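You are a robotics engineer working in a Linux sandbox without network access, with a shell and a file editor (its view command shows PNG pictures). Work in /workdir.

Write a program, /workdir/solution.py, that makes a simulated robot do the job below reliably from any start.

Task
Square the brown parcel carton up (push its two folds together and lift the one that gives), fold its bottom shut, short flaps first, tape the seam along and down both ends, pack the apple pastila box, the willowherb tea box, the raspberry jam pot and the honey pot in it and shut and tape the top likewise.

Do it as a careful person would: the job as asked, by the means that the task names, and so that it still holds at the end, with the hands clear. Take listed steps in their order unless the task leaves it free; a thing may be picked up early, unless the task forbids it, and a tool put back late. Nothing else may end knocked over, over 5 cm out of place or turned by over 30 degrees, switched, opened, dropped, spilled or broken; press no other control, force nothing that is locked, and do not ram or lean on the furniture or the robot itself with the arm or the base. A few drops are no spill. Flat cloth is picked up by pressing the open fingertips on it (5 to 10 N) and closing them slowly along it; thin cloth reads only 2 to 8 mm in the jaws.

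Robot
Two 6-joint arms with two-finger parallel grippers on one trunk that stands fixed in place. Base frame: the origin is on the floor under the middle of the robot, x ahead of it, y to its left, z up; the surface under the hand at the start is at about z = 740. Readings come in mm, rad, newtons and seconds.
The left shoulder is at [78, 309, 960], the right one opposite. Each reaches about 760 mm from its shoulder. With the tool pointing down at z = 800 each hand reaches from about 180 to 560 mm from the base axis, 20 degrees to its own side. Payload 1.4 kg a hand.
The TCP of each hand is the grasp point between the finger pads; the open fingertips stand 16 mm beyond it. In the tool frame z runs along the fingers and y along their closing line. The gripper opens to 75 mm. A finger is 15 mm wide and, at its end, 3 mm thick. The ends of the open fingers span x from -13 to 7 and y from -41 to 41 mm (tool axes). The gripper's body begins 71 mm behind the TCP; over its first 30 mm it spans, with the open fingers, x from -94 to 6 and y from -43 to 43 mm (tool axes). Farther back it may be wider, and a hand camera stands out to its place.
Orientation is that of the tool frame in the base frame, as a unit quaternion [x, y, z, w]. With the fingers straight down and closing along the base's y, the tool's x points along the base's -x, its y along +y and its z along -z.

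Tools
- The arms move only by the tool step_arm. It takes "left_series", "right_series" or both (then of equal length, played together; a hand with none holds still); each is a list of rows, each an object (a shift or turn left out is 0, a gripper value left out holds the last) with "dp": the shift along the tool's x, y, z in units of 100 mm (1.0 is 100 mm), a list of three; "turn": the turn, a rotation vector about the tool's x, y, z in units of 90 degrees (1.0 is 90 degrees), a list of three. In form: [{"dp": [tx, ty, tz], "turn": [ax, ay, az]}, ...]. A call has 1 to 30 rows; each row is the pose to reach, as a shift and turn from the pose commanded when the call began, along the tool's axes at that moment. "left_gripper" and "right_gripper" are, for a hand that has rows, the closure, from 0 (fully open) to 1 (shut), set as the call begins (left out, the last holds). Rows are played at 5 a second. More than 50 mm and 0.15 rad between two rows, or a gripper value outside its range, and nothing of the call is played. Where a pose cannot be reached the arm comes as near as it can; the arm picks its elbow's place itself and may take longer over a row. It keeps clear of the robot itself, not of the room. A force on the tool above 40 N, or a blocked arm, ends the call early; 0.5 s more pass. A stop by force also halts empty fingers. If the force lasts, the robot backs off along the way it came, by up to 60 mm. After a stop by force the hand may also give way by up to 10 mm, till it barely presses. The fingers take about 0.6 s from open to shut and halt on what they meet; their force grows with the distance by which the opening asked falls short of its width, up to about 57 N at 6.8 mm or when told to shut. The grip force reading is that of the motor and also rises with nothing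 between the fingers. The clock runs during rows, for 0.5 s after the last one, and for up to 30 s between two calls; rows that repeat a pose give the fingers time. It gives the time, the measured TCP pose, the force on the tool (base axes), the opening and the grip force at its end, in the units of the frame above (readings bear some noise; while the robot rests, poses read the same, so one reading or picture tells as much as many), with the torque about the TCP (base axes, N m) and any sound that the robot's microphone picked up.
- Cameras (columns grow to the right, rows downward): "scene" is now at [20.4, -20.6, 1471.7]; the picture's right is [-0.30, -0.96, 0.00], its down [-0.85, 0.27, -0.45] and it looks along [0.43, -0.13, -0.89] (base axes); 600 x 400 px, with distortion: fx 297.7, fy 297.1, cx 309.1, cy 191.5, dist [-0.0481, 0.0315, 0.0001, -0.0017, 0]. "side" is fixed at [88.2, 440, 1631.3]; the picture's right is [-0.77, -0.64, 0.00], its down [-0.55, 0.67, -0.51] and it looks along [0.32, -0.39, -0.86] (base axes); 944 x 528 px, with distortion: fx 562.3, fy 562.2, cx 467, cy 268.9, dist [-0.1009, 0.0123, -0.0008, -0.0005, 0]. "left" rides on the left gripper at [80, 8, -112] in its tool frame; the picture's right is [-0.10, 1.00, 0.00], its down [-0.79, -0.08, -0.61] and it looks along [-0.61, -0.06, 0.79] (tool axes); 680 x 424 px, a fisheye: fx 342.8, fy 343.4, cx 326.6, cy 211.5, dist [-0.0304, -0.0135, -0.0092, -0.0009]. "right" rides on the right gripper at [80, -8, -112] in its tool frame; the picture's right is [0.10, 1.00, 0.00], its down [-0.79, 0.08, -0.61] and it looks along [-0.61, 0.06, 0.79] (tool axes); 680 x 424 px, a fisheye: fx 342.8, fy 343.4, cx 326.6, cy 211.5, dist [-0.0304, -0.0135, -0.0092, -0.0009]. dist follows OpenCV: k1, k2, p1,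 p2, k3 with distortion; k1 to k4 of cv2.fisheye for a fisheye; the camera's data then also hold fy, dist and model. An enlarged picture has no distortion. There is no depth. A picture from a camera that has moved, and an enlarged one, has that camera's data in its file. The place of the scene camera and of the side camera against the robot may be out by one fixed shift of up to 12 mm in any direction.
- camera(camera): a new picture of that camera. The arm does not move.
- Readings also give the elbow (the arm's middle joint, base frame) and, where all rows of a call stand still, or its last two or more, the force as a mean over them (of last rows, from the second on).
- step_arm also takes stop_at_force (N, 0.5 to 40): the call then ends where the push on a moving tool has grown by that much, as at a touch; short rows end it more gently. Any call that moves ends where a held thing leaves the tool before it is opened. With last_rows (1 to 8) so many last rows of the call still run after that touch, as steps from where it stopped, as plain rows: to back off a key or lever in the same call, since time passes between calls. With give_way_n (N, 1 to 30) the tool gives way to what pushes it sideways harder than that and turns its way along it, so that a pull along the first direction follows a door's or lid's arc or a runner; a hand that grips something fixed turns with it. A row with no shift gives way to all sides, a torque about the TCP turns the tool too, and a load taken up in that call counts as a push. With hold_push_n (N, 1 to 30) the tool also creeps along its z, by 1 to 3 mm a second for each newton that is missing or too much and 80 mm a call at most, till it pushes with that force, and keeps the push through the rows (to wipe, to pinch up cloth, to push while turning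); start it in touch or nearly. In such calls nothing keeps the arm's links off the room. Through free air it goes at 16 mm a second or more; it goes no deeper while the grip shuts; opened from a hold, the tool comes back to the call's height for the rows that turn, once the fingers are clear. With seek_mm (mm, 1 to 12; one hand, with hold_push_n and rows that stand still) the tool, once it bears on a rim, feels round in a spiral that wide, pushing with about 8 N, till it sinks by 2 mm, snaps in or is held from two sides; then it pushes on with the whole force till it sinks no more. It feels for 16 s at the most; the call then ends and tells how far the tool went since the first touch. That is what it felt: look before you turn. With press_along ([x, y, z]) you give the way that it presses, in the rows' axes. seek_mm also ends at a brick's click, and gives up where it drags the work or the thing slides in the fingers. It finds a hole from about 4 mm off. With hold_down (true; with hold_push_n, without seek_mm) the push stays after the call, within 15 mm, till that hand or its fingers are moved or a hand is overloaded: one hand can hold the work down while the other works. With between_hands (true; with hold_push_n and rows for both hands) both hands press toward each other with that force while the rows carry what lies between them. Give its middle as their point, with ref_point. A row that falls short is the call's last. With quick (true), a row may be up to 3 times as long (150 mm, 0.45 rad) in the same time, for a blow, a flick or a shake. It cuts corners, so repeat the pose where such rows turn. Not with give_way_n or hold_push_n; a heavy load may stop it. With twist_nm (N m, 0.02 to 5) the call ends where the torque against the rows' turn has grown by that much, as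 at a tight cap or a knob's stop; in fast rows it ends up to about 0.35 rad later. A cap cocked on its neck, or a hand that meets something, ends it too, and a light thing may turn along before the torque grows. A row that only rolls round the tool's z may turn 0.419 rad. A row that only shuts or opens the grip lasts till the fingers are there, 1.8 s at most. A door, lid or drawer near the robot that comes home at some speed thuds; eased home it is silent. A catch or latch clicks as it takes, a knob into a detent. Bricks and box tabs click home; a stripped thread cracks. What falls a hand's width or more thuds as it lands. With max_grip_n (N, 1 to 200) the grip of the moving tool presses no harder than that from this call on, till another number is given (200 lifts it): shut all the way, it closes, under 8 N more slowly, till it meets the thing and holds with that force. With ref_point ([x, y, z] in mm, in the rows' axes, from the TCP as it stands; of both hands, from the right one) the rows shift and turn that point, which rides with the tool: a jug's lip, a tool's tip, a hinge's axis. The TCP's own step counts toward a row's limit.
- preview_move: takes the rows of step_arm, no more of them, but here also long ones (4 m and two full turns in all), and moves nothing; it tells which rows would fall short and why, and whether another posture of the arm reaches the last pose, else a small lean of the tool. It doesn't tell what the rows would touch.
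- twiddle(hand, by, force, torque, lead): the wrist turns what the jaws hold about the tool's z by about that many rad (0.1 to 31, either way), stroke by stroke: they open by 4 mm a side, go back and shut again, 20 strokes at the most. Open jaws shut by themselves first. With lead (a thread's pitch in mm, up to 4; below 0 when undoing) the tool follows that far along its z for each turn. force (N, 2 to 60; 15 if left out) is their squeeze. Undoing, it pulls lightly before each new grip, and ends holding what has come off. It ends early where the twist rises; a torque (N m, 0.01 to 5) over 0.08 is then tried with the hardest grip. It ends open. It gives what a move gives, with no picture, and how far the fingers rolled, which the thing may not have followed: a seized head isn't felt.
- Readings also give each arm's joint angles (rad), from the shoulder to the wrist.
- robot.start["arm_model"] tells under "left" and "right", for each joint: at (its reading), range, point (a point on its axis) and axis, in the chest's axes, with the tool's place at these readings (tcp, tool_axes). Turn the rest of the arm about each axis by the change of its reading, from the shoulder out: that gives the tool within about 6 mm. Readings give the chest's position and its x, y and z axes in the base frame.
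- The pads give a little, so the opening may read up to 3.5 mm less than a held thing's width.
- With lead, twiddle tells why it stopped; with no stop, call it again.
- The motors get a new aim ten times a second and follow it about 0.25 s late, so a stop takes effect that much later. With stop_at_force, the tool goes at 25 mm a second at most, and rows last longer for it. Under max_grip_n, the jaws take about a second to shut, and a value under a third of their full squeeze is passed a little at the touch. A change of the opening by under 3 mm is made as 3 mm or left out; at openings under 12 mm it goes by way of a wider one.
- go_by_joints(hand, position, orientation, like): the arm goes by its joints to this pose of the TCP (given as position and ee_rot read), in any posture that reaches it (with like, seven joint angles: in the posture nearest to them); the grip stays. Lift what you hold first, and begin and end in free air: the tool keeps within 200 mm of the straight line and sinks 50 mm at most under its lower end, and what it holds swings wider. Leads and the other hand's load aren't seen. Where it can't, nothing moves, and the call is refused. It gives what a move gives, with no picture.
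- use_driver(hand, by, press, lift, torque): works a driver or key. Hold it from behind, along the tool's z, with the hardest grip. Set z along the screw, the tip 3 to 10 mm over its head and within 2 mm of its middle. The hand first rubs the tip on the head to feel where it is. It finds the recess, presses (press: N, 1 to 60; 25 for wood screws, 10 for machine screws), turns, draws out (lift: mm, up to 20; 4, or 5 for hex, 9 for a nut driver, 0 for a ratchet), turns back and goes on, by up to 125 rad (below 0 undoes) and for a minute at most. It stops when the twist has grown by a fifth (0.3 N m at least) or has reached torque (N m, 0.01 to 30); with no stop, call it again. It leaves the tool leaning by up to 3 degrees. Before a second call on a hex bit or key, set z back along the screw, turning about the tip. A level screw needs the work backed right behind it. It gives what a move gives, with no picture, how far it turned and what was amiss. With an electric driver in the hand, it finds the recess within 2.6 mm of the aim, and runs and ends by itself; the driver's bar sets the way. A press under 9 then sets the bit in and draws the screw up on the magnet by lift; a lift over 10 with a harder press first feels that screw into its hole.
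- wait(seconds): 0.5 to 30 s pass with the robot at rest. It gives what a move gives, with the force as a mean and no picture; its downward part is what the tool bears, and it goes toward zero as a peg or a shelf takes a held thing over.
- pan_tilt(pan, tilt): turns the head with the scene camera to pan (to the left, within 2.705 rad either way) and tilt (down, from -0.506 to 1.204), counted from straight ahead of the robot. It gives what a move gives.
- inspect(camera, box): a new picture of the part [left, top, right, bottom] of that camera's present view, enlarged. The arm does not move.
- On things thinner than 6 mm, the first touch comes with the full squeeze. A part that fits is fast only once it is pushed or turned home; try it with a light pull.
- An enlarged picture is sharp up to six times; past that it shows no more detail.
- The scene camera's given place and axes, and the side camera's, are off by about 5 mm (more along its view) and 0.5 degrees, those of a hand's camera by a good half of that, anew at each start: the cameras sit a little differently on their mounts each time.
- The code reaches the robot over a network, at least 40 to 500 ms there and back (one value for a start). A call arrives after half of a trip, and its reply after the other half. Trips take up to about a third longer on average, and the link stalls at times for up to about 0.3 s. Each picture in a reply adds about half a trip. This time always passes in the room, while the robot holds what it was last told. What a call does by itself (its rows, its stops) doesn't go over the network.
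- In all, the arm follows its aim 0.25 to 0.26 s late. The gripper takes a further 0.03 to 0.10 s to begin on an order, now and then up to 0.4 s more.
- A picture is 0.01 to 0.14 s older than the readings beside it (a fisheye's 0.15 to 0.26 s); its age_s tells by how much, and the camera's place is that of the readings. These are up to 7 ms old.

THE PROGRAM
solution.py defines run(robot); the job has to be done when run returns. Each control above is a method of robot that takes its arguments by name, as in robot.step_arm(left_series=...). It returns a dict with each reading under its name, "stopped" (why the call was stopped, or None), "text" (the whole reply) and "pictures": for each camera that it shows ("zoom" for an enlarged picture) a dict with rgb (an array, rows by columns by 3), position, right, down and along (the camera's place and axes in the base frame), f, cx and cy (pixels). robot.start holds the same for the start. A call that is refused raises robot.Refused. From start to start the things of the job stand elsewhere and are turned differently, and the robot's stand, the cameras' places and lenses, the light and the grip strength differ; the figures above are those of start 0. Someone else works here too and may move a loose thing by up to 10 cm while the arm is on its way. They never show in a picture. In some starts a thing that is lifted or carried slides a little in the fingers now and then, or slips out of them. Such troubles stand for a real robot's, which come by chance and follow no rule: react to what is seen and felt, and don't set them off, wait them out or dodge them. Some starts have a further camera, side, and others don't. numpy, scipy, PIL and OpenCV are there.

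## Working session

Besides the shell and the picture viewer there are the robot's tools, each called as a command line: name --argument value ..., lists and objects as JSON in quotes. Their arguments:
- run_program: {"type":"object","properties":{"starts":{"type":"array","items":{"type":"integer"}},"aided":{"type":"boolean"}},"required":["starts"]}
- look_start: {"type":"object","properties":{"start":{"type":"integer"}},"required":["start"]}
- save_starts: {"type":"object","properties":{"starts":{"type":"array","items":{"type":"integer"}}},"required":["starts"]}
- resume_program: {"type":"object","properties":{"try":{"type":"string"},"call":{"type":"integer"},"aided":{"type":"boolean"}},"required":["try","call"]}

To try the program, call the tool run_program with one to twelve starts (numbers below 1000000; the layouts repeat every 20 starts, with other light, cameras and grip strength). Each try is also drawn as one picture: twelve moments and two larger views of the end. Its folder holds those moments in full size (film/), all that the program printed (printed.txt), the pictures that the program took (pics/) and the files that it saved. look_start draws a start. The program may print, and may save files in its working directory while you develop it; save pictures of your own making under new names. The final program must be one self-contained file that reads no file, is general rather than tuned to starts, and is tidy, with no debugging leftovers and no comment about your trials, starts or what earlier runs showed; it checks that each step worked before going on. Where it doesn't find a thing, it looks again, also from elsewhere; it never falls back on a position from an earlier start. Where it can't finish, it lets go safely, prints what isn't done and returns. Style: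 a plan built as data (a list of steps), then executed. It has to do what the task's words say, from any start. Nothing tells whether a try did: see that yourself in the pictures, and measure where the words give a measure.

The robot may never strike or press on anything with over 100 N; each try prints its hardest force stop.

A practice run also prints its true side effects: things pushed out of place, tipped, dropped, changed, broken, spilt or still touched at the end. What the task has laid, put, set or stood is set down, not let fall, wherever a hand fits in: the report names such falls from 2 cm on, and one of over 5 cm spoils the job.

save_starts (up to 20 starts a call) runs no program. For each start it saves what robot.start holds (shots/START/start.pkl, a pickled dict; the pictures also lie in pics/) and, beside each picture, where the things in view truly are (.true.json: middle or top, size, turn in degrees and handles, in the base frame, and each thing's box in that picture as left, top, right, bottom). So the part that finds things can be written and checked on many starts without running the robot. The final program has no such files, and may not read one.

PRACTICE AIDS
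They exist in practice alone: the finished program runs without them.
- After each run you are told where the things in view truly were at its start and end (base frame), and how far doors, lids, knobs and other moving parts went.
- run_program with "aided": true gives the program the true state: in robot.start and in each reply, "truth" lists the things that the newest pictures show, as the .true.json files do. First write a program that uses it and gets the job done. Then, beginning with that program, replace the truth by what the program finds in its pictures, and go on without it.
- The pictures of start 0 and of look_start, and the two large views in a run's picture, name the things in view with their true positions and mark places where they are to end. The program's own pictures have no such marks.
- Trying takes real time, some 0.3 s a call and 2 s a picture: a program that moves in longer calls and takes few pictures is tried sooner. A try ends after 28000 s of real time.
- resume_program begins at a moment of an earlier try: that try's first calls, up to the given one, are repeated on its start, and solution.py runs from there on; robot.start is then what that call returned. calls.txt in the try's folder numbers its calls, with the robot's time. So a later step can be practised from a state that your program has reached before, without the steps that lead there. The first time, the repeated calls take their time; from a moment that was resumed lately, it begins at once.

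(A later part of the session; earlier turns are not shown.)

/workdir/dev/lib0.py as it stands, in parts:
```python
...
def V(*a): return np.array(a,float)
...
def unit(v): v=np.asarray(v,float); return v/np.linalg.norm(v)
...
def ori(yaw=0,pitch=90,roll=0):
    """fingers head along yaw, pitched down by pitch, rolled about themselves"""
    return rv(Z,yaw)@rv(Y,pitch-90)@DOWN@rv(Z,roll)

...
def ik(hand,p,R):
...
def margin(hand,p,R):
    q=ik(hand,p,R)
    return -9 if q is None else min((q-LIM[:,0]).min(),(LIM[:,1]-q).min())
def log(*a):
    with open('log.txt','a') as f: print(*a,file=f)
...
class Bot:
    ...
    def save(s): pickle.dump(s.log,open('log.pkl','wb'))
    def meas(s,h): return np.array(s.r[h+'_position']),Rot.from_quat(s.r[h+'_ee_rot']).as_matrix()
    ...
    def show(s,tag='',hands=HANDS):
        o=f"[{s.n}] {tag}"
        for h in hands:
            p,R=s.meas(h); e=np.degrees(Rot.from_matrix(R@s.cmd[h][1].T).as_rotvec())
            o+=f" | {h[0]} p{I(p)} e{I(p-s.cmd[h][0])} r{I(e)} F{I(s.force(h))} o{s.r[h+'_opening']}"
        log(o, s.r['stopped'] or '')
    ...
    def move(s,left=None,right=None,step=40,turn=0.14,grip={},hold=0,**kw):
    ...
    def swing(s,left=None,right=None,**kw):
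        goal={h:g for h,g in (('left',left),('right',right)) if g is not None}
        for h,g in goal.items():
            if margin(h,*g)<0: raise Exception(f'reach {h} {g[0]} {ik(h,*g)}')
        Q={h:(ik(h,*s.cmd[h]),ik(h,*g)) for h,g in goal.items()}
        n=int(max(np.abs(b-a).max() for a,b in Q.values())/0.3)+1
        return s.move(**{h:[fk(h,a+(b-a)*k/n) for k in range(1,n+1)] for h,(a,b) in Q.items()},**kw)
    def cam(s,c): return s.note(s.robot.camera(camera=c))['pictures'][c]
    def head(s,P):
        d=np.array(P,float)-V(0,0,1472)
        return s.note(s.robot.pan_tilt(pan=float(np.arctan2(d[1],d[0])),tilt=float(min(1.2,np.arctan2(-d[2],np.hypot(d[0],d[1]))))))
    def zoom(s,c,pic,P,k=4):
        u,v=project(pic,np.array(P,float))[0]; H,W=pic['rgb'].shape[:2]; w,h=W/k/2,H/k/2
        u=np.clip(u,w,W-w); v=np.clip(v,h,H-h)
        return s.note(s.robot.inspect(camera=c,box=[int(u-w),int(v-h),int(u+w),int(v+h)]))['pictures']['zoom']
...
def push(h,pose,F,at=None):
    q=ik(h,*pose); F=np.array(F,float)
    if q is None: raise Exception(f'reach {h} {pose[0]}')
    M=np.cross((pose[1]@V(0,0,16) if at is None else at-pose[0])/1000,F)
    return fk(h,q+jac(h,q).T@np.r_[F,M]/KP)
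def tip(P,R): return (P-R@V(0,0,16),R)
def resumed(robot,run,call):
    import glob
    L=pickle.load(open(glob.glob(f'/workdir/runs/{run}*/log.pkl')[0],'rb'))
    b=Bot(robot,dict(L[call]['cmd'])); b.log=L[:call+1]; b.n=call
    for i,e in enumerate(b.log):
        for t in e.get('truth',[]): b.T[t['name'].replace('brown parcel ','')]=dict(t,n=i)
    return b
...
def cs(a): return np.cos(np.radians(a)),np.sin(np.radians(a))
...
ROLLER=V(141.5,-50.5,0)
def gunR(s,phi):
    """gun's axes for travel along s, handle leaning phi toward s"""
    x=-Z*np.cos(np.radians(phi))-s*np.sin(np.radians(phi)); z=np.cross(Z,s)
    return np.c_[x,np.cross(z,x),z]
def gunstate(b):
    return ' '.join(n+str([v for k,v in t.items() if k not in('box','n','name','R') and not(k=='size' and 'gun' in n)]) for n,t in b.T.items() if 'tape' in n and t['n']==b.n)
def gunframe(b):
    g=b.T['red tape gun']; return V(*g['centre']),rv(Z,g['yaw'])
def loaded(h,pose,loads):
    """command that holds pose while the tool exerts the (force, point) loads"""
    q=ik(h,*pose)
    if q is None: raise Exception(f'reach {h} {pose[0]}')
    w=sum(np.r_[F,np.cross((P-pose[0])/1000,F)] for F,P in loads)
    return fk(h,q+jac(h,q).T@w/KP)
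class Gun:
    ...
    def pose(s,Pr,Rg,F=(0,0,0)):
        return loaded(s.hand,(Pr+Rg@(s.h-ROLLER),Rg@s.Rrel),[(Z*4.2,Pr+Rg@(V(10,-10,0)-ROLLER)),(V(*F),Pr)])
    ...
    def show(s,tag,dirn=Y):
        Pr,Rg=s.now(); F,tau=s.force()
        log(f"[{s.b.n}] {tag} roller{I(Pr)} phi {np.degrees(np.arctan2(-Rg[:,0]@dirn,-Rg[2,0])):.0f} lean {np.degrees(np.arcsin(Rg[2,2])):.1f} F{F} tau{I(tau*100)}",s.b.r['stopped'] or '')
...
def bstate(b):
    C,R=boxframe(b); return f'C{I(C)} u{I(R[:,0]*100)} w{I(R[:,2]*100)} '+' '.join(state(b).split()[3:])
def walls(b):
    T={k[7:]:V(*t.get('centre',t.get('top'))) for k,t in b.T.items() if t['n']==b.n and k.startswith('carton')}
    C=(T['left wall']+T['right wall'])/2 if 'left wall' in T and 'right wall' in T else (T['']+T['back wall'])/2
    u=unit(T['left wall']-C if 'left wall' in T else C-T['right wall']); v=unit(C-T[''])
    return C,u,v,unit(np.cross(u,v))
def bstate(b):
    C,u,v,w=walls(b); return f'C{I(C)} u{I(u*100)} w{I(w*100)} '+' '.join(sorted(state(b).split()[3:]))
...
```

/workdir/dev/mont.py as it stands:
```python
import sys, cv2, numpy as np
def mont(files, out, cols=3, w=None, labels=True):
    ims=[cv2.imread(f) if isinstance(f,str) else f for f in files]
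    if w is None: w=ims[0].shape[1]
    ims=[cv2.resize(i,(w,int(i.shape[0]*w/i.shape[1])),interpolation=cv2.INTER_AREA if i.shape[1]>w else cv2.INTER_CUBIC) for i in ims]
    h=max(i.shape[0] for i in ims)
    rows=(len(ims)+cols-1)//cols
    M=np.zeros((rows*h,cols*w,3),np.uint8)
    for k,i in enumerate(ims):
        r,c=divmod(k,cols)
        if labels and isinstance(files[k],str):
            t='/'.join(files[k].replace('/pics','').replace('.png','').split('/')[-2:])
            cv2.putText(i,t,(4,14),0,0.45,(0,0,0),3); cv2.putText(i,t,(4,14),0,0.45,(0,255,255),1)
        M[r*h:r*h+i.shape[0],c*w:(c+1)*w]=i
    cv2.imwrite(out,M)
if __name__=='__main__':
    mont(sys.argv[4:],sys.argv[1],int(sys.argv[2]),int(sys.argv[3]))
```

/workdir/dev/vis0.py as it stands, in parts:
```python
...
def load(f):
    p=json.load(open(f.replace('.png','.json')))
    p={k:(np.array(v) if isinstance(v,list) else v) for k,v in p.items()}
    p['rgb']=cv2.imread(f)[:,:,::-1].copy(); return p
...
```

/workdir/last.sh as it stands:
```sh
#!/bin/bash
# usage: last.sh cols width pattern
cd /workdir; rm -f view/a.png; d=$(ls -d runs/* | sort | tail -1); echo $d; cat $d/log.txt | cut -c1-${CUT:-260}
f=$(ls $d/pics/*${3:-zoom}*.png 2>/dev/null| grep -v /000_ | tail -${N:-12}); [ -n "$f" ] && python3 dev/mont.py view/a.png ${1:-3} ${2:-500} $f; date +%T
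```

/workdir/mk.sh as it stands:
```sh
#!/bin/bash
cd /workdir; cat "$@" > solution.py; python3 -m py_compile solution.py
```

resume_program --try "032_start1" --call 76 --aided true

```text
start 1: the program ran to its end; ended at 197 s after 18 calls; force stops 0; side effects: parcel back bottom is still touched; picture: runs/035_start1/film.png
truly, at the start (base frame, mm): brown parcel carton middle [449.0, -173.0, 742.0], turned -90.0 degrees; apple pastila box middle [503.0, 98.0, 765.0], turned -104.0 degrees; brown parcel carton inside top [404.0, -173.0, 813.0], turned -90.0 degrees; willowherb tea box middle [584.0, 79.0, 783.0], turned -104.0 degrees; raspberry jam pot middle [428.0, 162.0, 785.0], turned -104.0 degrees; honey pot middle [407.0, 76.0, 785.0], turned -104.0 degrees; brown parcel carton left bottom flap middle [366.0, -143.0, 748.0], turned to 0.0 degrees (shut 90.0, open 0.0); brown parcel carton front bottom flap middle [362.0, -173.0, 742.0], turned to 0.0 degrees (shut 90.0, open 0.0); brown parcel carton left wall middle [449.0, -143.0, 748.0], turned to 2.0 degrees (shut 90.0, open 0.0); brown parcel carton back bottom flap middle [362.0, -313.0, 751.0], turned to 0.0 degrees (shut 90.0, open 0.0); brown parcel carton back wall middle [448.0, -313.0, 751.0], turned to 178.0 degrees (shut 90.0, open 0.0); brown parcel carton left top flap middle [531.0, -143.0, 748.0], turned to 0.0 degrees (shut 90.0, open 0.0); brown parcel carton front top flap middle [535.0, -174.0, 742.0], turned to 0.0 degrees (shut 90.0, open 0.0); brown parcel carton back top flap middle [535.0, -313.0, 751.0], turned to 0.0 degrees (shut 90.0, open 0.0); parcel goods board middle [495.0, 100.0, 744.0], turned -104.0 degrees
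truly, at the end (base frame, mm): brown parcel carton middle [546.0, -181.0, 748.0], turned -84.0 degrees; apple pastila box middle [503.0, 98.0, 765.0], turned -104.0 degrees; willowherb tea box middle [584.0, 79.0, 783.0], turned -104.0 degrees; raspberry jam pot middle [428.0, 162.0, 785.0], turned -104.0 degrees; honey pot middle [407.0, 76.0, 785.0], turned -104.0 degrees; brown parcel carton back bottom flap middle [469.0, -198.0, 902.0], turned to -10.2 degrees (shut 90.0, open 0.0); brown parcel carton left bottom flap middle [479.0, -121.0, 825.0], turned to 61.2 degrees (shut 90.0, open 0.0); brown parcel carton back wall middle [554.0, -188.0, 891.0], turned to 91.4 degrees (shut 90.0, open 0.0); brown parcel carton left wall middle [539.0, -83.0, 823.0], turned to 88.6 degrees (shut 90.0, open 0.0); brown parcel carton front bottom flap middle [461.0, -190.0, 752.0], turned to 0.0 degrees (shut 90.0, open 0.0); brown parcel carton right bottom flap middle [496.0, -261.0, 821.0], turned to 64.4 degrees (shut 90.0, open 0.0); brown parcel carton left top flap middle [621.0, -75.0, 819.0], turned to 1.3 degrees (shut 90.0, open 0.0); brown parcel carton back top flap middle [640.0, -179.0, 887.0], turned to 0.5 degrees (shut 90.0, open 0.0); brown parcel carton right wall middle [561.0, -286.0, 816.0], turned to 88.6 degrees (shut 90.0, open 0.0); brown parcel carton front top flap middle [632.0, -172.0, 745.0], turned to 2.8 degrees (shut 90.0, open 0.0); brown parcel carton right top flap middle [643.0, -277.0, 812.0], turned to 0.1 degrees (shut 90.0, open 0.0)
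truly, parts that move: brown parcel carton left bottom flap turns from 90 (shut) to 0 (open) degrees: 0 at the start, 0 to 65.6 on the way, 61.2 at the end; brown parcel carton front bottom flap turns from 90 (shut) to 0 (open) degrees: 0 at the start, 0 to 0 on the way, 0 at the end; brown parcel carton left wall turns from 90 (shut) to 0 (open) degrees: 2 at the start, 2 to 88.6 on the way, 88.6 at the end; brown parcel carton back bottom flap turns from 90 (shut) to 0 (open) degrees: 0 at the start, -17.1 to 13.6 on the way, -10.2 at the end; brown parcel carton back wall turns from 90 (shut) to 0 (open) degrees: 178 at the start, 91.4 to 178 on the way, 91.4 at the end; brown parcel carton left top flap turns from 90 (shut) to 0 (open) degrees: 0 at the start, 0 to 1.3 on the way, 1.3 at the end; brown parcel carton front top flap turns from 90 (shut) to 0 (open) degrees: 0 at the start, 0 to 12.9 on the way, 2.8 at the end; brown parcel carton back top flap turns from 90 (shut) to 0 (open) degrees: 0 at the start, 0 to 1.1 on the way, 0.5 at the end
```

```bash
cd /workdir && N=4 CUT=200 ./last.sh 2 520
```

```text
runs/035_start1
[78]  | l p(502,-66,971) e(0,-2,-2) r(0,0,0) F(0,0,1) o52.8 | r p(414,-285,1012) e(2,-2,-3) r(0,1,0) F(2,-1,0) o0.0 
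C(432,-202,861) u(-1,100,0) w(0,0,-100) bbf=-1 btf=1 lbf=62 lw=88 rbf=65 rw=88
[79]  | l p(502,-122,962) e(-1,5,2) r(0,0,0) F(-5,3,-1) o52.8 | r p(414,-274,970) e(2,-1,0) r(0,0,0) F(1,-1,1) o0.0 
C(432,-202,861) u(-1,100,0) w(0,0,-100) bbf=-1 btf=1 lbf=62 lw=88 rbf=65 rw=88
[80]  | l p(504,-123,964) e(1,4,3) r(0,0,0) F(-2,2,0) o2.7 | r p(414,-274,970) e(2,-1,0) r(0,0,0) F(1,0,0) o0.0 
C(430,-202,862) u(-2,100,0) w(1,0,-100) btf=1 lbf=62 lw=87 rbf=65 rw=87
[82]  | l p(501,-122,963) e(5,1,12) r(-1,0,0) F(2,-1,4) o2.7 | r p(412,-269,923) e(6,0,10) r(1,-3,0) F(1,-1,2) o0.0 
C(432,-202,862) u(-3,100,0) w(-1,-1,-100) bbf=5 btf=1 lbf=62 lw=88 rbf=96 rw=88
[83]  | l p(488,-120,961) e(12,-6,42) r(-5,-1,1) F(4,-2,9) o2.9 | r p(411,-268,923) e(6,1,10) r(1,-2,0) F(-1,-1,4) o0.0 
C(428,-202,862) u(-6,100,0) w(1,0,-100) bbf=12 ftf=5 lbf=62 lw=87 rbf=96 rw=87
[85]  | l p(488,-121,961) e(12,-7,42) r(-5,-1,1) F(2,0,8) o2.9 | r p(412,-265,973) e(0,-2,-7) r(0,1,0) F(-2,0,-2) o0.0 
C(427,-202,862) u(-6,100,0) w(1,0,-100) bbf=12 lbf=63 lw=87 rbf=96 rw=87
[86]  | l p(487,-121,961) e(11,-7,42) r(-5,-1,1) F(1,-1,7) o2.9 | r p(413,-148,955) e(3,0,5) r(0,-1,0) F(0,0,0) o0.0 
C(427,-202,862) u(-6,100,0) w(1,0,-100) bbf=12 ftf=5 lbf=63 lw=87 rbf=96 rw=87
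[87]  | l p(488,-120,960) e(12,-6,41) r(-5,-1,1) F(3,-2,7) o2.9 | r p(419,-140,944) e(16,18,33) r(5,-6,1) F(1,1,8) o0.0 
C(428,-202,861) u(-6,100,0) w(0,0,-100) bbf=12 ftf=6 lbf=64 lw=87 rbf=96 rw=87
[88]  | l p(473,-120,961) e(13,-9,54) r(-7,1,2) F(3,0,12) o7.6 | r p(410,-137,942) e(7,21,31) r(7,-4,2) F(-1,2,8) o0.0 
C(416,-201,862) u(-7,100,0) w(4,0,-100) bbf=13 ftf=13 lbf=64 lw=87 rbf=96 rw=87
[90]  | l p(467,-129,965) e(7,-17,58) r(-8,-1,0) F(0,0,12) o7.4 | r p(412,-227,1014) e(0,1,-5) r(0,1,0) F(-1,1,-2) o0.0 
C(412,-208,864) u(-4,100,0) w(8,0,-100) bbf=13 ftf=11 lbf=65 lw=87 rbf=96 rw=87
[91] 50 | l p(455,-132,974) e(0,-17,68) r(-10,1,-2) F(-2,4,16) o12.2 | r p(412,-227,1015) e(0,1,-5) r(0,1,0) F(-1,1,-1) o0.0 
C(408,-209,870) u(-4,100,0) w(15,1,-99) bbf=14 lbf=66 lw=87 rbf=96 rw=87
[92] 65 | l p(450,-128,925) e(1,-13,32) r(-5,-4,-2) F(-1,0,1) o2.9 | r p(412,-227,1015) e(0,1,-5) r(0,1,0) F(0,1,-1) o0.0 
C(536,-194,827) u(-9,100,2) w(98,10,-16) bbf=-17 ftf=6 lbf=62 ltf=1 lw=88 rbf=67 rw=88
[93] 80 | l p(450,-123,903) e(3,-6,23) r(-2,-2,-1) F(0,0,2) o2.7 | r p(412,-227,1015) e(0,1,-5) r(0,1,0) F(0,0,-1) o0.0 
C(550,-184,820) u(-11,99,3) w(99,11,-5) bbf=-10 ftf=3 lbf=61 ltf=1 lw=89 rbf=64 rw=89
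09:42:08
```

View /workdir/view/a.png

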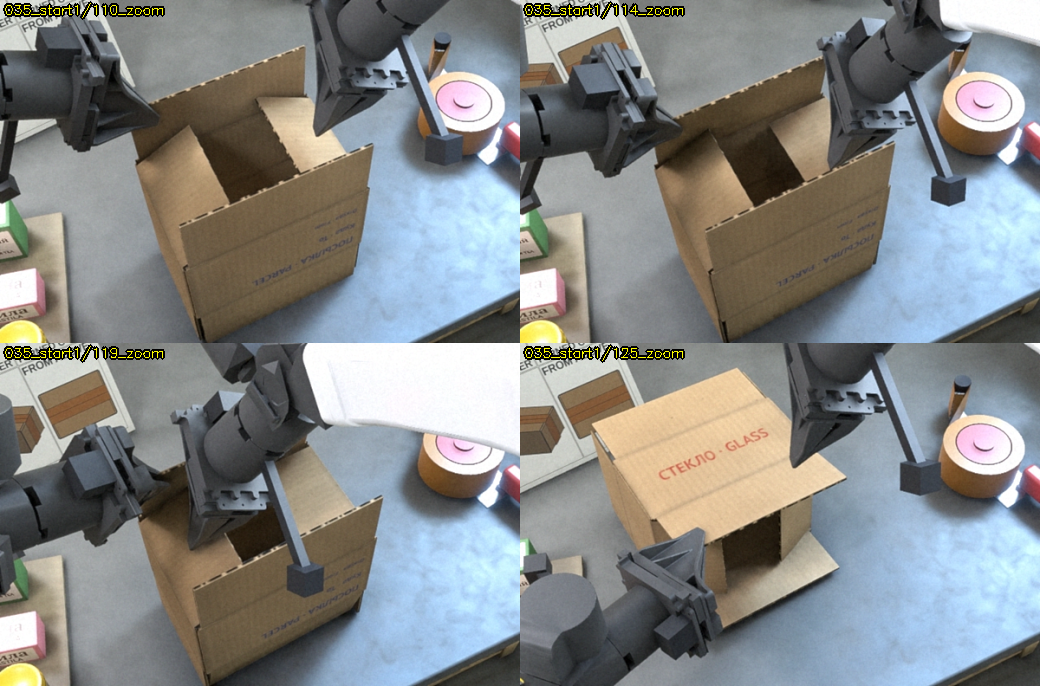

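```bash
cd /workdir
cat > dev/e23.py <<'E'
def run(robot):
    b=resumed(robot,'032',76); p=b.cam('scene')
    C,u,v,w=walls(b)
    def B(beta,du=68,r=45,Fv=0,lean=70):
        c,s=cs(beta); f=v*s-Z*c; c,s=cs(lean); z=f*c-u*s; x=u*c+f*s
        H=C+u*du+v*71.75+Z*50.5
        return push('left',tip(H-f*r,np.c_[x,np.cross(z,x),z]),-Z*Fv,at=H)
    def A(du,dz,lean,F=0,F2=0,beta=18):
        c,s=cs(beta); f=v*s-Z*c; c,s=cs(lean); z=f*c+u*s; x=u*c-f*s
        P=C+u*du-v*12+Z*(50.5+dz)
        return loaded('right',tip(P,np.c_[x,np.cross(z,x),z]),[(-Z*F,P),(-Z*F2,P-u*110)])
    b.swing(left=B(0,135,55),right=A(50,100,40),grip={'left':.3}); b.show(); log(bstate(b))
    b.move(right=A(55,40,40),step=15); b.show(); log(bstate(b))
    for dz,F in ((25,0),(12,1),(0,2),(-6,2.5)):
        b.move(right=A(55,dz,40,F,F),step=10); b.show(dz); log(bstate(b))
    b.move(left=B(0),step=15); b.show(); log(bstate(b))
    b.move(grip={'left':1},hold=2); b.show(); log(bstate(b)); b.zoom('scene',p,C+Z*50,2.5)
    for a in (12,24,33):
        b.move(left=B(a,Fv=1),step=10); b.show(a); log(bstate(b))
    b.zoom('scene',p,C+Z*50,2.5)
    b.move(right=[A(45,60,40),A(20,100,40)],step=20); b.show(); log(bstate(b))
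    for a in (50,65,80):
        b.move(left=B(a,Fv=2),step=10); b.show(a); log(bstate(b))
        if a!=65: b.zoom('scene',p,C+Z*50,2.5)
    b.save()
E
./mk.sh dev/lib0.py dev/e23.py; python3 dev/dry.py 1 032 76 2>&1 | tail -3 | cut -c1-250
```

```text
dry ok
```

resume_program --try "032_start1" --call 76 --aided true

```text
start 1: the program ran to its end; ended at 197 s after 20 calls; force stops 0; side effects: parcel back bottom is still touched; picture: runs/036_start1/film.png
truly, at the start (base frame, mm): brown parcel carton middle [449.0, -173.0, 742.0], turned -90.0 degrees; apple pastila box middle [503.0, 98.0, 765.0], turned -104.0 degrees; brown parcel carton inside top [404.0, -173.0, 813.0], turned -90.0 degrees; willowherb tea box middle [584.0, 79.0, 783.0], turned -104.0 degrees; raspberry jam pot middle [428.0, 162.0, 785.0], turned -104.0 degrees; honey pot middle [407.0, 76.0, 785.0], turned -104.0 degrees; brown parcel carton left bottom flap middle [366.0, -143.0, 748.0], turned to 0.0 degrees (shut 90.0, open 0.0); brown parcel carton front bottom flap middle [362.0, -173.0, 742.0], turned to 0.0 degrees (shut 90.0, open 0.0); brown parcel carton left wall middle [449.0, -143.0, 748.0], turned to 2.0 degrees (shut 90.0, open 0.0); brown parcel carton back bottom flap middle [362.0, -313.0, 751.0], turned to 0.0 degrees (shut 90.0, open 0.0); brown parcel carton back wall middle [448.0, -313.0, 751.0], turned to 178.0 degrees (shut 90.0, open 0.0); brown parcel carton left top flap middle [531.0, -143.0, 748.0], turned to 0.0 degrees (shut 90.0, open 0.0); brown parcel carton front top flap middle [535.0, -174.0, 742.0], turned to 0.0 degrees (shut 90.0, open 0.0); brown parcel carton back top flap middle [535.0, -313.0, 751.0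], turned to 0.0 degrees (shut 90.0, open 0.0); parcel goods board middle [495.0, 100.0, 744.0], turned -104.0 degrees
truly, at the end (base frame, mm): brown parcel carton middle [359.0, -196.0, 863.0], turned -89.0 degrees; apple pastila box middle [503.0, 98.0, 765.0], turned -104.0 degrees; brown parcel carton inside top [431.0, -194.0, 908.0], turned -89.0 degrees; willowherb tea box middle [584.0, 79.0, 783.0], turned -104.0 degrees; raspberry jam pot middle [428.0, 162.0, 785.0], turned -104.0 degrees; honey pot middle [407.0, 76.0, 785.0], turned -104.0 degrees; brown parcel carton left bottom flap middle [428.0, -131.0, 910.0], turned to 88.2 degrees (shut 90.0, open 0.0); brown parcel carton left wall middle [429.0, -96.0, 861.0], turned to 87.2 degrees (shut 90.0, open 0.0); brown parcel carton front bottom flap middle [359.0, -194.0, 949.0], turned to -0.3 degrees (shut 90.0, open 0.0); brown parcel carton back bottom flap middle [468.0, -199.0, 922.0], turned to 77.4 degrees (shut 90.0, open 0.0); brown parcel carton back wall middle [503.0, -199.0, 863.0], turned to 92.8 degrees (shut 90.0, open 0.0); brown parcel carton right bottom flap middle [434.0, -263.0, 911.0], turned to 89.3 degrees (shut 90.0, open 0.0); brown parcel carton left top flap middle [429.0, -97.0, 779.0], turned to 0.0 degrees (shut 90.0, open 0.0); brown parcel carton back top flap middle [502.0, -201.0, 777.0], turned to 1.2 degrees (shut 90.0, open 0.0); brown parcel carton right wall middle [433.0, -299.0, 865.0], turned to 87.2 degrees (shut 90.0, open 0.0); brown parcel carton front top flap middle [360.0, -197.0, 777.0], turned to 0.7 degrees (shut 90.0, open 0.0)
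truly, parts that move: brown parcel carton left bottom flap turns from 90 (shut) to 0 (open) degrees: 0 at the start, 0 to 99.4 on the way, 88.2 at the end; brown parcel carton front bottom flap turns from 90 (shut) to 0 (open) degrees: 0 at the start, -0.3 to 0 on the way, -0.3 at the end; brown parcel carton left wall turns from 90 (shut) to 0 (open) degrees: 2 at the start, 2 to 87.9 on the way, 87.2 at the end; brown parcel carton back bottom flap turns from 90 (shut) to 0 (open) degrees: 0 at the start, -1.4 to 77.4 on the way, 77.4 at the end; brown parcel carton back wall turns from 90 (shut) to 0 (open) degrees: 178 at the start, 92.1 to 178 on the way, 92.8 at the end; brown parcel carton left top flap turns from 90 (shut) to 0 (open) degrees: 0 at the start, 0 to 0 on the way, 0 at the end; brown parcel carton front top flap turns from 90 (shut) to 0 (open) degrees: 0 at the start, 0 to 1.2 on the way, 0.7 at the end; brown parcel carton back top flap turns from 90 (shut) to 0 (open) degrees: 0 at the start, 0 to 1.2 on the way, 1.2 at the end
```

```bash
cd /workdir && N=4 CUT=200 ./last.sh 2 520
```

```text
runs/036_start1
[78]  | l p(502,-56,964) e(0,-3,-8) r(1,1,0) F(6,-2,1) o52.8 | r p(419,-165,1018) e(2,-3,-4) r(-1,1,0) F(0,-1,-1) o0.0 
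C(432,-202,861) u(-1,100,0) w(0,0,-100) bbf=-1 btf=1 lbf=62 lw=88 rbf=65 rw=88
[79]  | l p(502,-56,964) e(0,-3,-8) r(1,1,0) F(2,-1,0) o52.8 | r p(419,-159,965) e(2,-2,3) r(0,-1,0) F(1,-1,0) o0.0 
C(432,-202,861) u(-1,100,0) w(0,0,-100) bbf=-1 btf=1 lbf=62 lw=88 rbf=65 rw=88
[80] 25 | l p(502,-56,964) e(0,-3,-8) r(1,1,0) F(2,-2,0) o52.8 | r p(420,-159,953) e(3,-2,6) r(0,-1,0) F(-1,0,3) o0.0 
C(433,-200,861) u(-1,100,0) w(0,0,-100) bbf=-1 btf=1 lbf=68 lw=88 rbf=66 rw=88
[81] 12 | l p(502,-56,964) e(0,-3,-8) r(1,1,0) F(3,-2,0) o52.8 | r p(420,-158,940) e(6,1,14) r(1,-3,0) F(2,0,4) o0.0 
C(433,-200,861) u(-1,100,0) w(0,0,-100) bbf=-1 btf=1 lbf=79 lw=88 rbf=84 rw=88
[82] 0 | l p(502,-56,964) e(0,-3,-8) r(1,1,0) F(2,-1,0) o52.8 | r p(419,-157,927) e(10,4,20) r(2,-4,0) F(0,-1,5) o0.0 
C(433,-200,861) u(-1,100,0) w(0,0,-100) bbf=-1 btf=1 ftf=1 lbf=91 lw=88 rbf=102 rw=88
[83] -6 | l p(502,-56,964) e(0,-3,-8) r(1,1,0) F(2,-1,0) o52.8 | r p(419,-158,919) e(12,4,22) r(2,-5,0) F(0,0,6) o0.0 
C(433,-200,861) u(-1,100,0) w(0,0,-100) bbf=-1 btf=1 ftf=1 lbf=99 lw=88 rbf=114 rw=88
[84]  | l p(502,-116,964) e(-1,4,2) r(0,0,0) F(-6,3,-1) o52.8 | r p(419,-158,919) e(12,4,22) r(2,-5,1) F(1,0,5) o0.0 
C(433,-200,861) u(-1,100,0) w(0,0,-100) bbf=-1 btf=1 ftf=1 lbf=99 lw=88 rbf=114 rw=88
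[85]  | l p(505,-117,965) e(2,3,3) r(0,0,0) F(0,1,0) o2.5 | r p(418,-158,919) e(12,4,22) r(2,-4,0) F(-1,0,4) o0.0 
C(432,-200,861) u(-2,100,0) w(0,0,-100) bbf=1 btf=1 ftf=1 lbf=99 lw=87 rbf=114 rw=87
[87] 12 | l p(496,-117,964) e(6,0,12) r(-1,0,0) F(0,-1,3) o2.7 | r p(418,-157,919) e(12,4,22) r(2,-4,0) F(1,0,6) o0.0 
C(432,-200,861) u(-2,100,0) w(0,0,-100) bbf=11 btf=1 ftf=1 lbf=99 lw=87 rbf=114 rw=87
[88] 24 | l p(485,-117,960) e(6,-1,13) r(-1,0,0) F(2,-2,4) o2.7 | r p(418,-157,919) e(12,4,22) r(2,-4,0) F(2,0,6) o0.0 
C(432,-200,861) u(-2,100,0) w(0,0,-100) bbf=22 btf=1 ftf=1 lbf=99 lw=87 rbf=114 rw=87
[89] 33 | l p(478,-117,956) e(7,-1,13) r(-1,0,0) F(0,-1,4) o2.7 | r p(419,-157,919) e(12,4,22) r(2,-4,0) F(0,0,5) o0.0 
C(431,-200,862) u(-2,100,0) w(1,0,-100) bbf=31 btf=1 ftf=1 lbf=99 lw=87 rbf=114 rw=87
[91]  | l p(478,-118,956) e(6,-2,13) r(-1,0,0) F(2,0,3) o2.7 | r p(417,-192,1013) e(0,0,-9) r(0,1,0) F(-1,1,-1) o0.0 
C(430,-200,862) u(-1,100,0) w(-1,-1,-100) bbf=32 btf=1 ftf=1 lbf=80 lw=87 rbf=88 rw=87
[92] 50 | l p(466,-116,944) e(9,-4,24) r(-3,-2,0) F(1,0,4) o2.7 | r p(417,-192,1013) e(0,1,-9) r(0,1,0) F(0,0,-1) o0.0 
C(432,-198,862) u(-3,100,-1) w(0,-1,-100) bbf=48 btf=1 ftf=1 lbf=84 lw=87 rbf=89 rw=87
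[94] 65 | l p(458,-117,933) e(7,-4,26) r(-3,-2,0) F(2,1,4) o2.5 | r p(417,-192,1013) e(0,1,-9) r(0,1,0) F(1,1,-1) o0.0 
C(431,-198,863) u(-3,100,-1) w(0,-1,-100) bbf=62 btf=1 ftf=1 lbf=86 lw=87 rbf=89 rw=87
[95] 80 | l p(454,-117,918) e(6,-3,24) r(-3,-2,0) F(0,-1,3) o2.5 | r p(417,-192,1013) e(0,1,-9) r(0,1,0) F(0,0,-1) o0.0 
C(431,-198,863) u(-2,100,-2) w(0,-2,-100) bbf=77 btf=1 ftf=1 lbf=88 lw=87 rbf=89 rw=87
09:44:26
```

View /workdir/view/a.png

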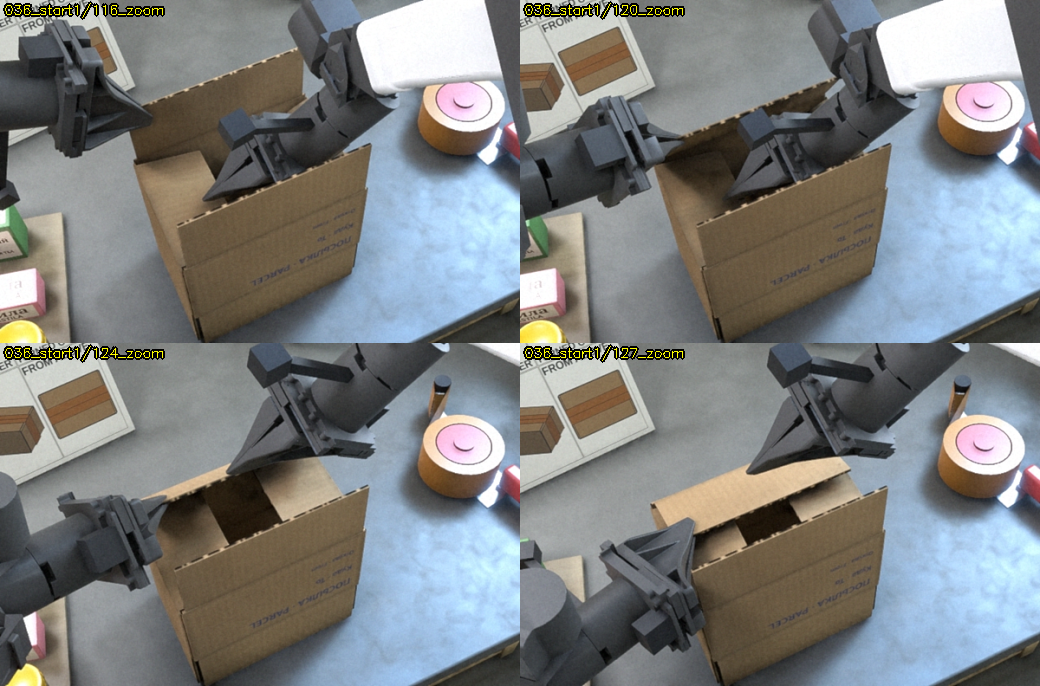

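```bash
cd /workdir
cat dev/e12.py; cat dev/e13.py
```

```text
def run(robot):
    b=Bot(robot); b.head([450,-400,780])
    b.swing(right=(V(300,-650,950),ori(-20,90)))
    p=b.cam('scene'); G,RG=gunframe(b); Rc,W=frame(b)
    RT=RG@ori(0,90); h=V(-80,-17.3,-5)
    b.move(right=[(G+RG@h+Z*90,RT)],left=None,grip=dict(right=0.2))
    b.move(right=[(G+RG@h-Z*5,RT)],step=15); b.show('down',['right'])
    b.move(grip=dict(right=1),hold=3); b.show('shut',['right'])
    P=V(370,-620,764)
    b.move(right=[(G+RG@h+Z*25,RT),(P+Z*25,ori(42,90)),(P,ori(42,90))],step=15); b.show('turned',['right'])
    b.move(grip=dict(right=0.2),hold=2)
    b.move(right=(P+Z*120,ori(42,90))); log(gunstate(b))
    G,RG=gunframe(b); RT=RG@ori(180,90); h=V(-46,-17.3,-5)
    b.swing(right=(G+RG@h+Z*110,RT))
    b.move(right=[(G+RG@h-Z*6,RT)],step=15); b.show('down',['right'])
    b.move(grip=dict(right=1),hold=3); b.show('shut',['right']); log(gunstate(b),b.r.get('right_finger_force'))
    P,R=b.meas('right'); G,RG=gunframe(b)
    h=RG.T@(P-G); Rrel=RG.T@R; log('h',h)
    pickle.dump((h,Rrel),open('grasp.pkl','wb'))
    def pose(Pr,Rg): return Pr+Rg@(h-ROLLER),Rg@Rrel
    b.move(right=(P+Z*120,R),step=15); b.show('up',['right']); log(gunstate(b),b.r['right_ft_torque'])
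    RL=ori(-50,50)
    b.swing(right=pose(V(480,-500,850),gunR(Y,10)),left=tip(W(-20,70,100),RL),grip=dict(left=1)); b.show('turned'); 
    b.move(right=pose(W(0,-200,70),gunR(Y,10)),left=tip(W(-20,70,-10),RL),step=20); b.show('over');
    b.move(left=push('left',tip(W(-20,70,0),RL),[0,0,-14]))
    p=b.cam('scene'); log(gunstate(b),b.r['right_ft_torque'])
    P,R=b.meas('right'); log('model',P-R@Rrel.T@h,P+R@Rrel.T@(V(-93.5,-17.3,0)-h))
    b.zoom('scene',p,W(0,-200,100),2); b.cam('side')
    b.save()
def run(robot):
    b=resumed(robot,'021',20); p=b.cam('side'); Rc,W=frame(b)
    g=Gun(b,*pickle.load(open('/workdir/runs/021_start1/grasp.pkl','rb')))
    others=lambda: log('   ',state(b),[{k:v for k,v in t.items() if k!='box'} for n,t in b.T.items() if 'tape' in n and 'gun' not in n])
    Zm=lambda P,k=5: b.zoom('side',p,P,k)
    R=gunR(Y,0); x=108
    b.move(right=[g.pose(W(0,-190,70),R),g.pose(W(x,-150,70),R)],step=15); g.show('free')
    b.move(right=g.pose(W(x,-150,20),R),step=10); 
    b.move(right=g.pose(W(x,-150,20),R,(0,0,-8)),step=10,hold=3); g.show('press')
    b.move(right=g.pose(W(x,-110,20),R,(0,0,-8)),step=8); g.show('roll')
    Zm(W(x,-130,40)); others()
    for f in (-35,-45,-55):
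        R=gunR(Y,f)
        b.move(right=g.pose(W(x,-110,20),R,(0,0,-5)),step=10,hold=2); g.show(f)
    Zm(W(x,-130,40))
    R=gunR(Y,-30)
    b.move(right=[g.pose(W(x,-110,20),R,(0,0,-5)),g.pose(W(x,-70,20),R,(0,0,-5))],step=10); g.show('on')
    b.move(right=g.pose(W(x,-50,70),R),step=8); g.show('air')
    Zm(W(x,-110,40)); others()
    b.save()
```

```bash
cd /workdir && cat >> dev/lib0.py <<'E'
def side(u,v,sg,lean,beta,fl=1):
    """hand coming from end sg, leaning out by lean, fingers tipped toward v by beta; fl=1: sloped side inward"""
    c,s=cs(beta); f=v*s-Z*c; c,s=cs(lean); z=f*c-u*sg*s; x=(u*sg*c+f*s)*fl
    return np.c_[x,np.cross(z,x),z]
E
cat > dev/e24.py <<'E'
def run(robot):
    b=resumed(robot,'036',95); p=b.cam('scene')
    C,u,v,w=walls(b); C[2]=861; u=unit(u*V(1,1,0)); v=np.cross(u,Z)
    def B(beta,du=68,r=45,Fv=0,lean=70):
        c,s=cs(beta); H=C+u*du+v*71.75+Z*50.5
        return push('left',tip(H-(v*s-Z*c)*r,side(u,v,1,lean,beta)),-Z*Fv,at=H)
    RR=side(u,v,-1,22,35,-1)
    def long(sg,a,r,off=4,F=0):
        c,s=cs(a); d=71.75-r*s+off*c; z=50.5+r*c+off*s
        return push('right',tip(C+v*d*sg+Z*z+u*10,RR),-(v*sg*c+Z*s)*F)
    b.move(left=B(40,Fv=1),right=long(-1,0,105,25),step=15); b.show(); log(bstate(b))
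    b.move(right=long(-1,0,52,20),step=15); b.show(); log(bstate(b))
    for a in (5,20,40,60,75,90):
        b.move(right=long(-1,a,52,3,4 if a>5 else 1),step=10); b.show(a); log(bstate(b))
    b.zoom('scene',p,C+Z*50,2.5)
    b.move(grip={'left':.7},hold=2); b.move(left=B(40,140,55),step=20); log(bstate(b))
    b.move(right=[long(-1,a,52) for a in (70,45,25)]+[long(-1,25,110)],step=15); log(bstate(b))
    b.head([450,-400,780])
    b.move(right=(V(400,-450,1020),None))
    b.swing(right=(V(300,-650,950),ori(-20,90)))
    p=b.cam('scene'); G,RG=gunframe(b); log(bstate(b))
    RT=RG@ori(0,90); h=V(-80,-17.3,-5)
    b.move(right=[(G+RG@h+Z*90,RT)],left=None,grip=dict(right=0.2))
    b.move(right=[(G+RG@h-Z*5,RT)],step=15)
    b.move(grip=dict(right=1),hold=3)
    P=V(370,-620,764)
    b.move(right=[(G+RG@h+Z*25,RT),(P+Z*25,ori(42,90)),(P,ori(42,90))],step=15)
    b.move(grip=dict(right=0.2),hold=2)
    b.move(right=(P+Z*120,ori(42,90))); log(gunstate(b))
    G,RG=gunframe(b); RT=RG@ori(180,90); h=V(-46,-17.3,-5)
    b.swing(right=(G+RG@h+Z*110,RT))
    b.move(right=[(G+RG@h-Z*6,RT)],step=15)
    b.move(grip=dict(right=1),hold=3); b.show('shut',['right']); log(gunstate(b),b.r.get('right_finger_force'))
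    P,R=b.meas('right'); G,RG=gunframe(b)
    h=RG.T@(P-G); Rrel=RG.T@R; log('h',h)
    pickle.dump((h,Rrel),open('grasp.pkl','wb')); g=Gun(b,h,Rrel)
    b.move(right=(P+Z*120,R),step=15)
    C,u,v,w=walls(b); T=C+Z*54
    RL=side(u,v,1,45,0)
    b.swing(right=g.pose(V(470,-520,870),gunR(u,0)),left=tip(T+u*55+Z*75,RL),grip=dict(left=0)); b.show('turned')
    for z,F in ((35,0),(20,5),(8,9),(0,12)):
        b.move(left=push('left',tip(T+u*55+Z*z,RL),-Z*F),step=10); b.show(z,['left']); log(bstate(b))
    b.move(right=g.pose(T-u*150-Z*55,gunR(u,0)),step=20); g.show('near',u); log(gunstate(b))
    b.head(T-u*100); p=b.cam('scene'); b.zoom('scene',p,T-u*50,2)
    b.cam('right'); p=b.cam('side'); b.zoom('side',p,T-u*50,3)
    b.save()
E
./mk.sh dev/lib0.py dev/e24.py; python3 dev/dry.py 1 036 95 2>&1 | tail -3 | cut -c1-250
```

```text
    if margin(h,*g)<0: raise Exception(f'reach {h} {g[0]} {ik(h,*g)}')
                       ^^^^^^^^^^^^^^^^^^^^^^^^^^^^^^^^^^^^^^^^^^^^^^^
Exception: reach right [ 423.7 -582.   874. ] [-0.7  0.7  1.3  1.1  1.6  2.2]
```

```bash
cd /workdir && cat dev/dry.py; python3 - <<'E'
exec(open('dev/lib0.py').read())
h,Rrel=pickle.load(open('runs/021_start1/grasp.pkl','rb')); print(h,Rrel)
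g=Gun(None,h,Rrel)
for x in (430,460):
  for y,z in ((-520,870),(-350,860),(-310,930),(-200,930),(-85,930),(-85,860)):
    print(x,y,z,[round(float(margin('right',*g.pose(V(x,y,z),gunR(Y,f)))),2) if ik('right',V(x,y,z)+gunR(Y,f)@(h-ROLLER),gunR(Y,f)@Rrel) is not None else -9 for f in (-20,0,20,40,55,70)])
E
```

```text
"""ideal-kinematics dry run: dry.py START  |  dry.py START RUNDIR CALL"""
import sys, os, pickle, runpy, numpy as np, copy
from scipy.spatial.transform import Rotation as Rot
class Mock:
    class Refused(Exception): pass
    dry=True
    def __init__(s,st):
        s.start=st; s.s=dict(st,text='',stopped=None)
    def out(s): return dict(s.s)
    def step_arm(s,**k):
        for h in ('left','right'):
            if h+'_series' in k:
                r=k[h+'_series'][-1]; R=Rot.from_quat(s.s[h+'_ee_rot'])
                s.s[h+'_position']=list(np.array(s.s[h+'_position'])+R.apply(r['dp'])*100)
                s.s[h+'_ee_rot']=list((R*Rot.from_rotvec(np.array(r['turn'])*np.pi/2)).as_quat())
        return s.out()
    def go_by_joints(s,hand,position,orientation,**k):
        s.s[hand+'_position']=position; s.s[hand+'_ee_rot']=orientation; return s.out()
    def __getattr__(s,n): return lambda **k: s.out()
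import json,glob
st=pickle.load(open(f'/workdir/shots/{sys.argv[1]}/start.pkl','rb'))
st['truth']=[t for f in glob.glob(f'/workdir/shots/{sys.argv[1]}/pics/*.true.json') for t in json.load(open(f))['things']]
st['truth'].append({'name':'red tape gun','centre':[466,-557,769],'yaw':10,'tilt':0})
st['pictures']['zoom']=st['pictures']['scene']
if len(sys.argv)>2:
    L=pickle.load(open(glob.glob(f'/workdir/runs/{sys.argv[2]}*/log.pkl')[0],'rb')); e=L[int(sys.argv[3])]
    st=dict(st,**dict(e,truth=st['truth']+e['truth']))
os.makedirs('/tmp/dry',exist_ok=True); os.chdir('/tmp/dry'); open('log.txt','w')
runpy.run_path('/workdir/solution.py')['run'](Mock(st)); print('dry ok')
[-45.3 -19.5  -4. ] [[ 1.  0. -0.]
 [ 0. -1. -0.]
 [-0.  0. -1.]]
430 -520 870 [0.52, 0.64, 0.59, 0.38, 0.23, -0.06]
430 -350 860 [0.48, 0.42, 0.37, 0.32, 0.29, -0.0]
430 -310 930 [0.61, 0.63, 0.62, 0.57, 0.54, 0.45]
430 -200 930 [0.53, 0.64, 0.73, 0.73, 0.63, 0.55]
430 -85 930 [0.59, 0.8, 0.65, 0.53, 0.47, 0.43]
430 -85 860 [0.38, 0.59, 0.65, 0.53, 0.47, 0.43]
460 -520 870 [0.58, 0.71, 0.67, 0.47, 0.32, -0.02]
460 -350 860 [0.52, 0.51, 0.46, 0.42, 0.29, 0.05]
460 -310 930 [0.68, 0.7, 0.69, 0.65, 0.62, 0.45]
460 -200 930 [0.6, 0.72, 0.8, 0.79, 0.69, 0.57]
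460 -85 930 [0.67, 0.87, 0.71, 0.59, 0.53, 0.48]
460 -85 860 [0.47, 0.65, 0.68, 0.59, 0.53, 0.48]
```

resume_program --try "036_start1" --call 95 --aided true

```text
start 1: the program ran to its end; ended at 265 s after 40 calls; force stops 0; side effects: parcel back bottom is still touched; parcel gun is still touched; picture: runs/037_start1/film.png
truly, at the start (base frame, mm): brown parcel carton middle [449.0, -173.0, 742.0], turned -90.0 degrees; apple pastila box middle [503.0, 98.0, 765.0], turned -104.0 degrees; brown parcel carton inside top [404.0, -173.0, 813.0], turned -90.0 degrees; willowherb tea box middle [584.0, 79.0, 783.0], turned -104.0 degrees; raspberry jam pot middle [428.0, 162.0, 785.0], turned -104.0 degrees; honey pot middle [407.0, 76.0, 785.0], turned -104.0 degrees; brown parcel carton left bottom flap middle [366.0, -143.0, 748.0], turned to 0.0 degrees (shut 90.0, open 0.0); brown parcel carton front bottom flap middle [362.0, -173.0, 742.0], turned to 0.0 degrees (shut 90.0, open 0.0); brown parcel carton left wall middle [449.0, -143.0, 748.0], turned to 2.0 degrees (shut 90.0, open 0.0); brown parcel carton back bottom flap middle [362.0, -313.0, 751.0], turned to 0.0 degrees (shut 90.0, open 0.0); brown parcel carton back wall middle [448.0, -313.0, 751.0], turned to 178.0 degrees (shut 90.0, open 0.0); brown parcel carton left top flap middle [531.0, -143.0, 748.0], turned to 0.0 degrees (shut 90.0, open 0.0); brown parcel carton front top flap middle [535.0, -174.0, 742.0], turned to 0.0 degrees (shut 90.0, open 0.0); brown parcel carton back top flap middle [535.0, -313.0, 751.0], turned to 0.0 degrees (shut 90.0, open 0.0); parcel goods board middle [495.0, 100.0, 744.0], turned -104.0 degrees
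truly, at the end (base frame, mm): brown parcel carton middle [405.0, -189.0, 861.0], turned -65.0 degrees; apple pastila box middle [503.0, 98.0, 765.0], turned -104.0 degrees; brown parcel carton inside top [470.0, -159.0, 906.0], turned -65.0 degrees; willowherb tea box middle [584.0, 79.0, 783.0], turned -104.0 degrees; raspberry jam pot middle [428.0, 162.0, 785.0], turned -104.0 degrees; honey pot middle [407.0, 76.0, 785.0], turned -104.0 degrees; brown parcel carton left bottom flap middle [441.0, -102.0, 910.0], turned to 87.1 degrees (shut 90.0, open 0.0); red tape gun middle [561.0, -343.0, 996.0], turned 145.0 degrees; brown parcel carton back bottom flap middle [507.0, -148.0, 925.0], turned to 68.0 degrees (shut 90.0, open 0.0); brown parcel carton left wall middle [428.0, -69.0, 861.0], turned to 87.2 degrees (shut 90.0, open 0.0); brown parcel carton front bottom flap middle [405.0, -189.0, 948.0], turned to 0.4 degrees (shut 90.0, open 0.0); brown parcel carton back wall middle [537.0, -134.0, 861.0], turned to 92.8 degrees (shut 90.0, open 0.0); brown parcel carton right bottom flap middle [501.0, -221.0, 909.0], turned to 89.0 degrees (shut 90.0, open 0.0); brown parcel carton left top flap middle [428.0, -69.0, 779.0], turned to 0.0 degrees (shut 90.0, open 0.0); brown parcel carton right wall middle [515.0, -254.0, 861.0], turned to 87.2 degrees (shut 90.0, open 0.0); brown parcel carton back top flap middle [537.0, -134.0, 775.0], turned to 0.0 degrees (shut 90.0, open 0.0)
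truly, parts that move: brown parcel carton left bottom flap turns from 90 (shut) to 0 (open) degrees: 0 at the start, 0 to 99.4 on the way, 87.1 at the end; brown parcel carton front bottom flap turns from 90 (shut) to 0 (open) degrees: 0 at the start, -0.3 to 4.1 on the way, 0.4 at the end; brown parcel carton left wall turns from 90 (shut) to 0 (open) degrees: 2 at the start, 2 to 87.9 on the way, 87.2 at the end; brown parcel carton back bottom flap turns from 90 (shut) to 0 (open) degrees: 0 at the start, -1.4 to 77.4 on the way, 68 at the end; brown parcel carton back wall turns from 90 (shut) to 0 (open) degrees: 178 at the start, 92.1 to 178 on the way, 92.8 at the end; brown parcel carton left top flap turns from 90 (shut) to 0 (open) degrees: 0 at the start, 0 to 0 on the way, 0 at the end; brown parcel carton front top flap turns from 90 (shut) to 0 (open) degrees: 0 at the start, -2.7 to 1.2 on the way, -0.6 at the end; brown parcel carton back top flap turns from 90 (shut) to 0 (open) degrees: 0 at the start, -0.8 to 1.9 on the way, 0 at the end
```

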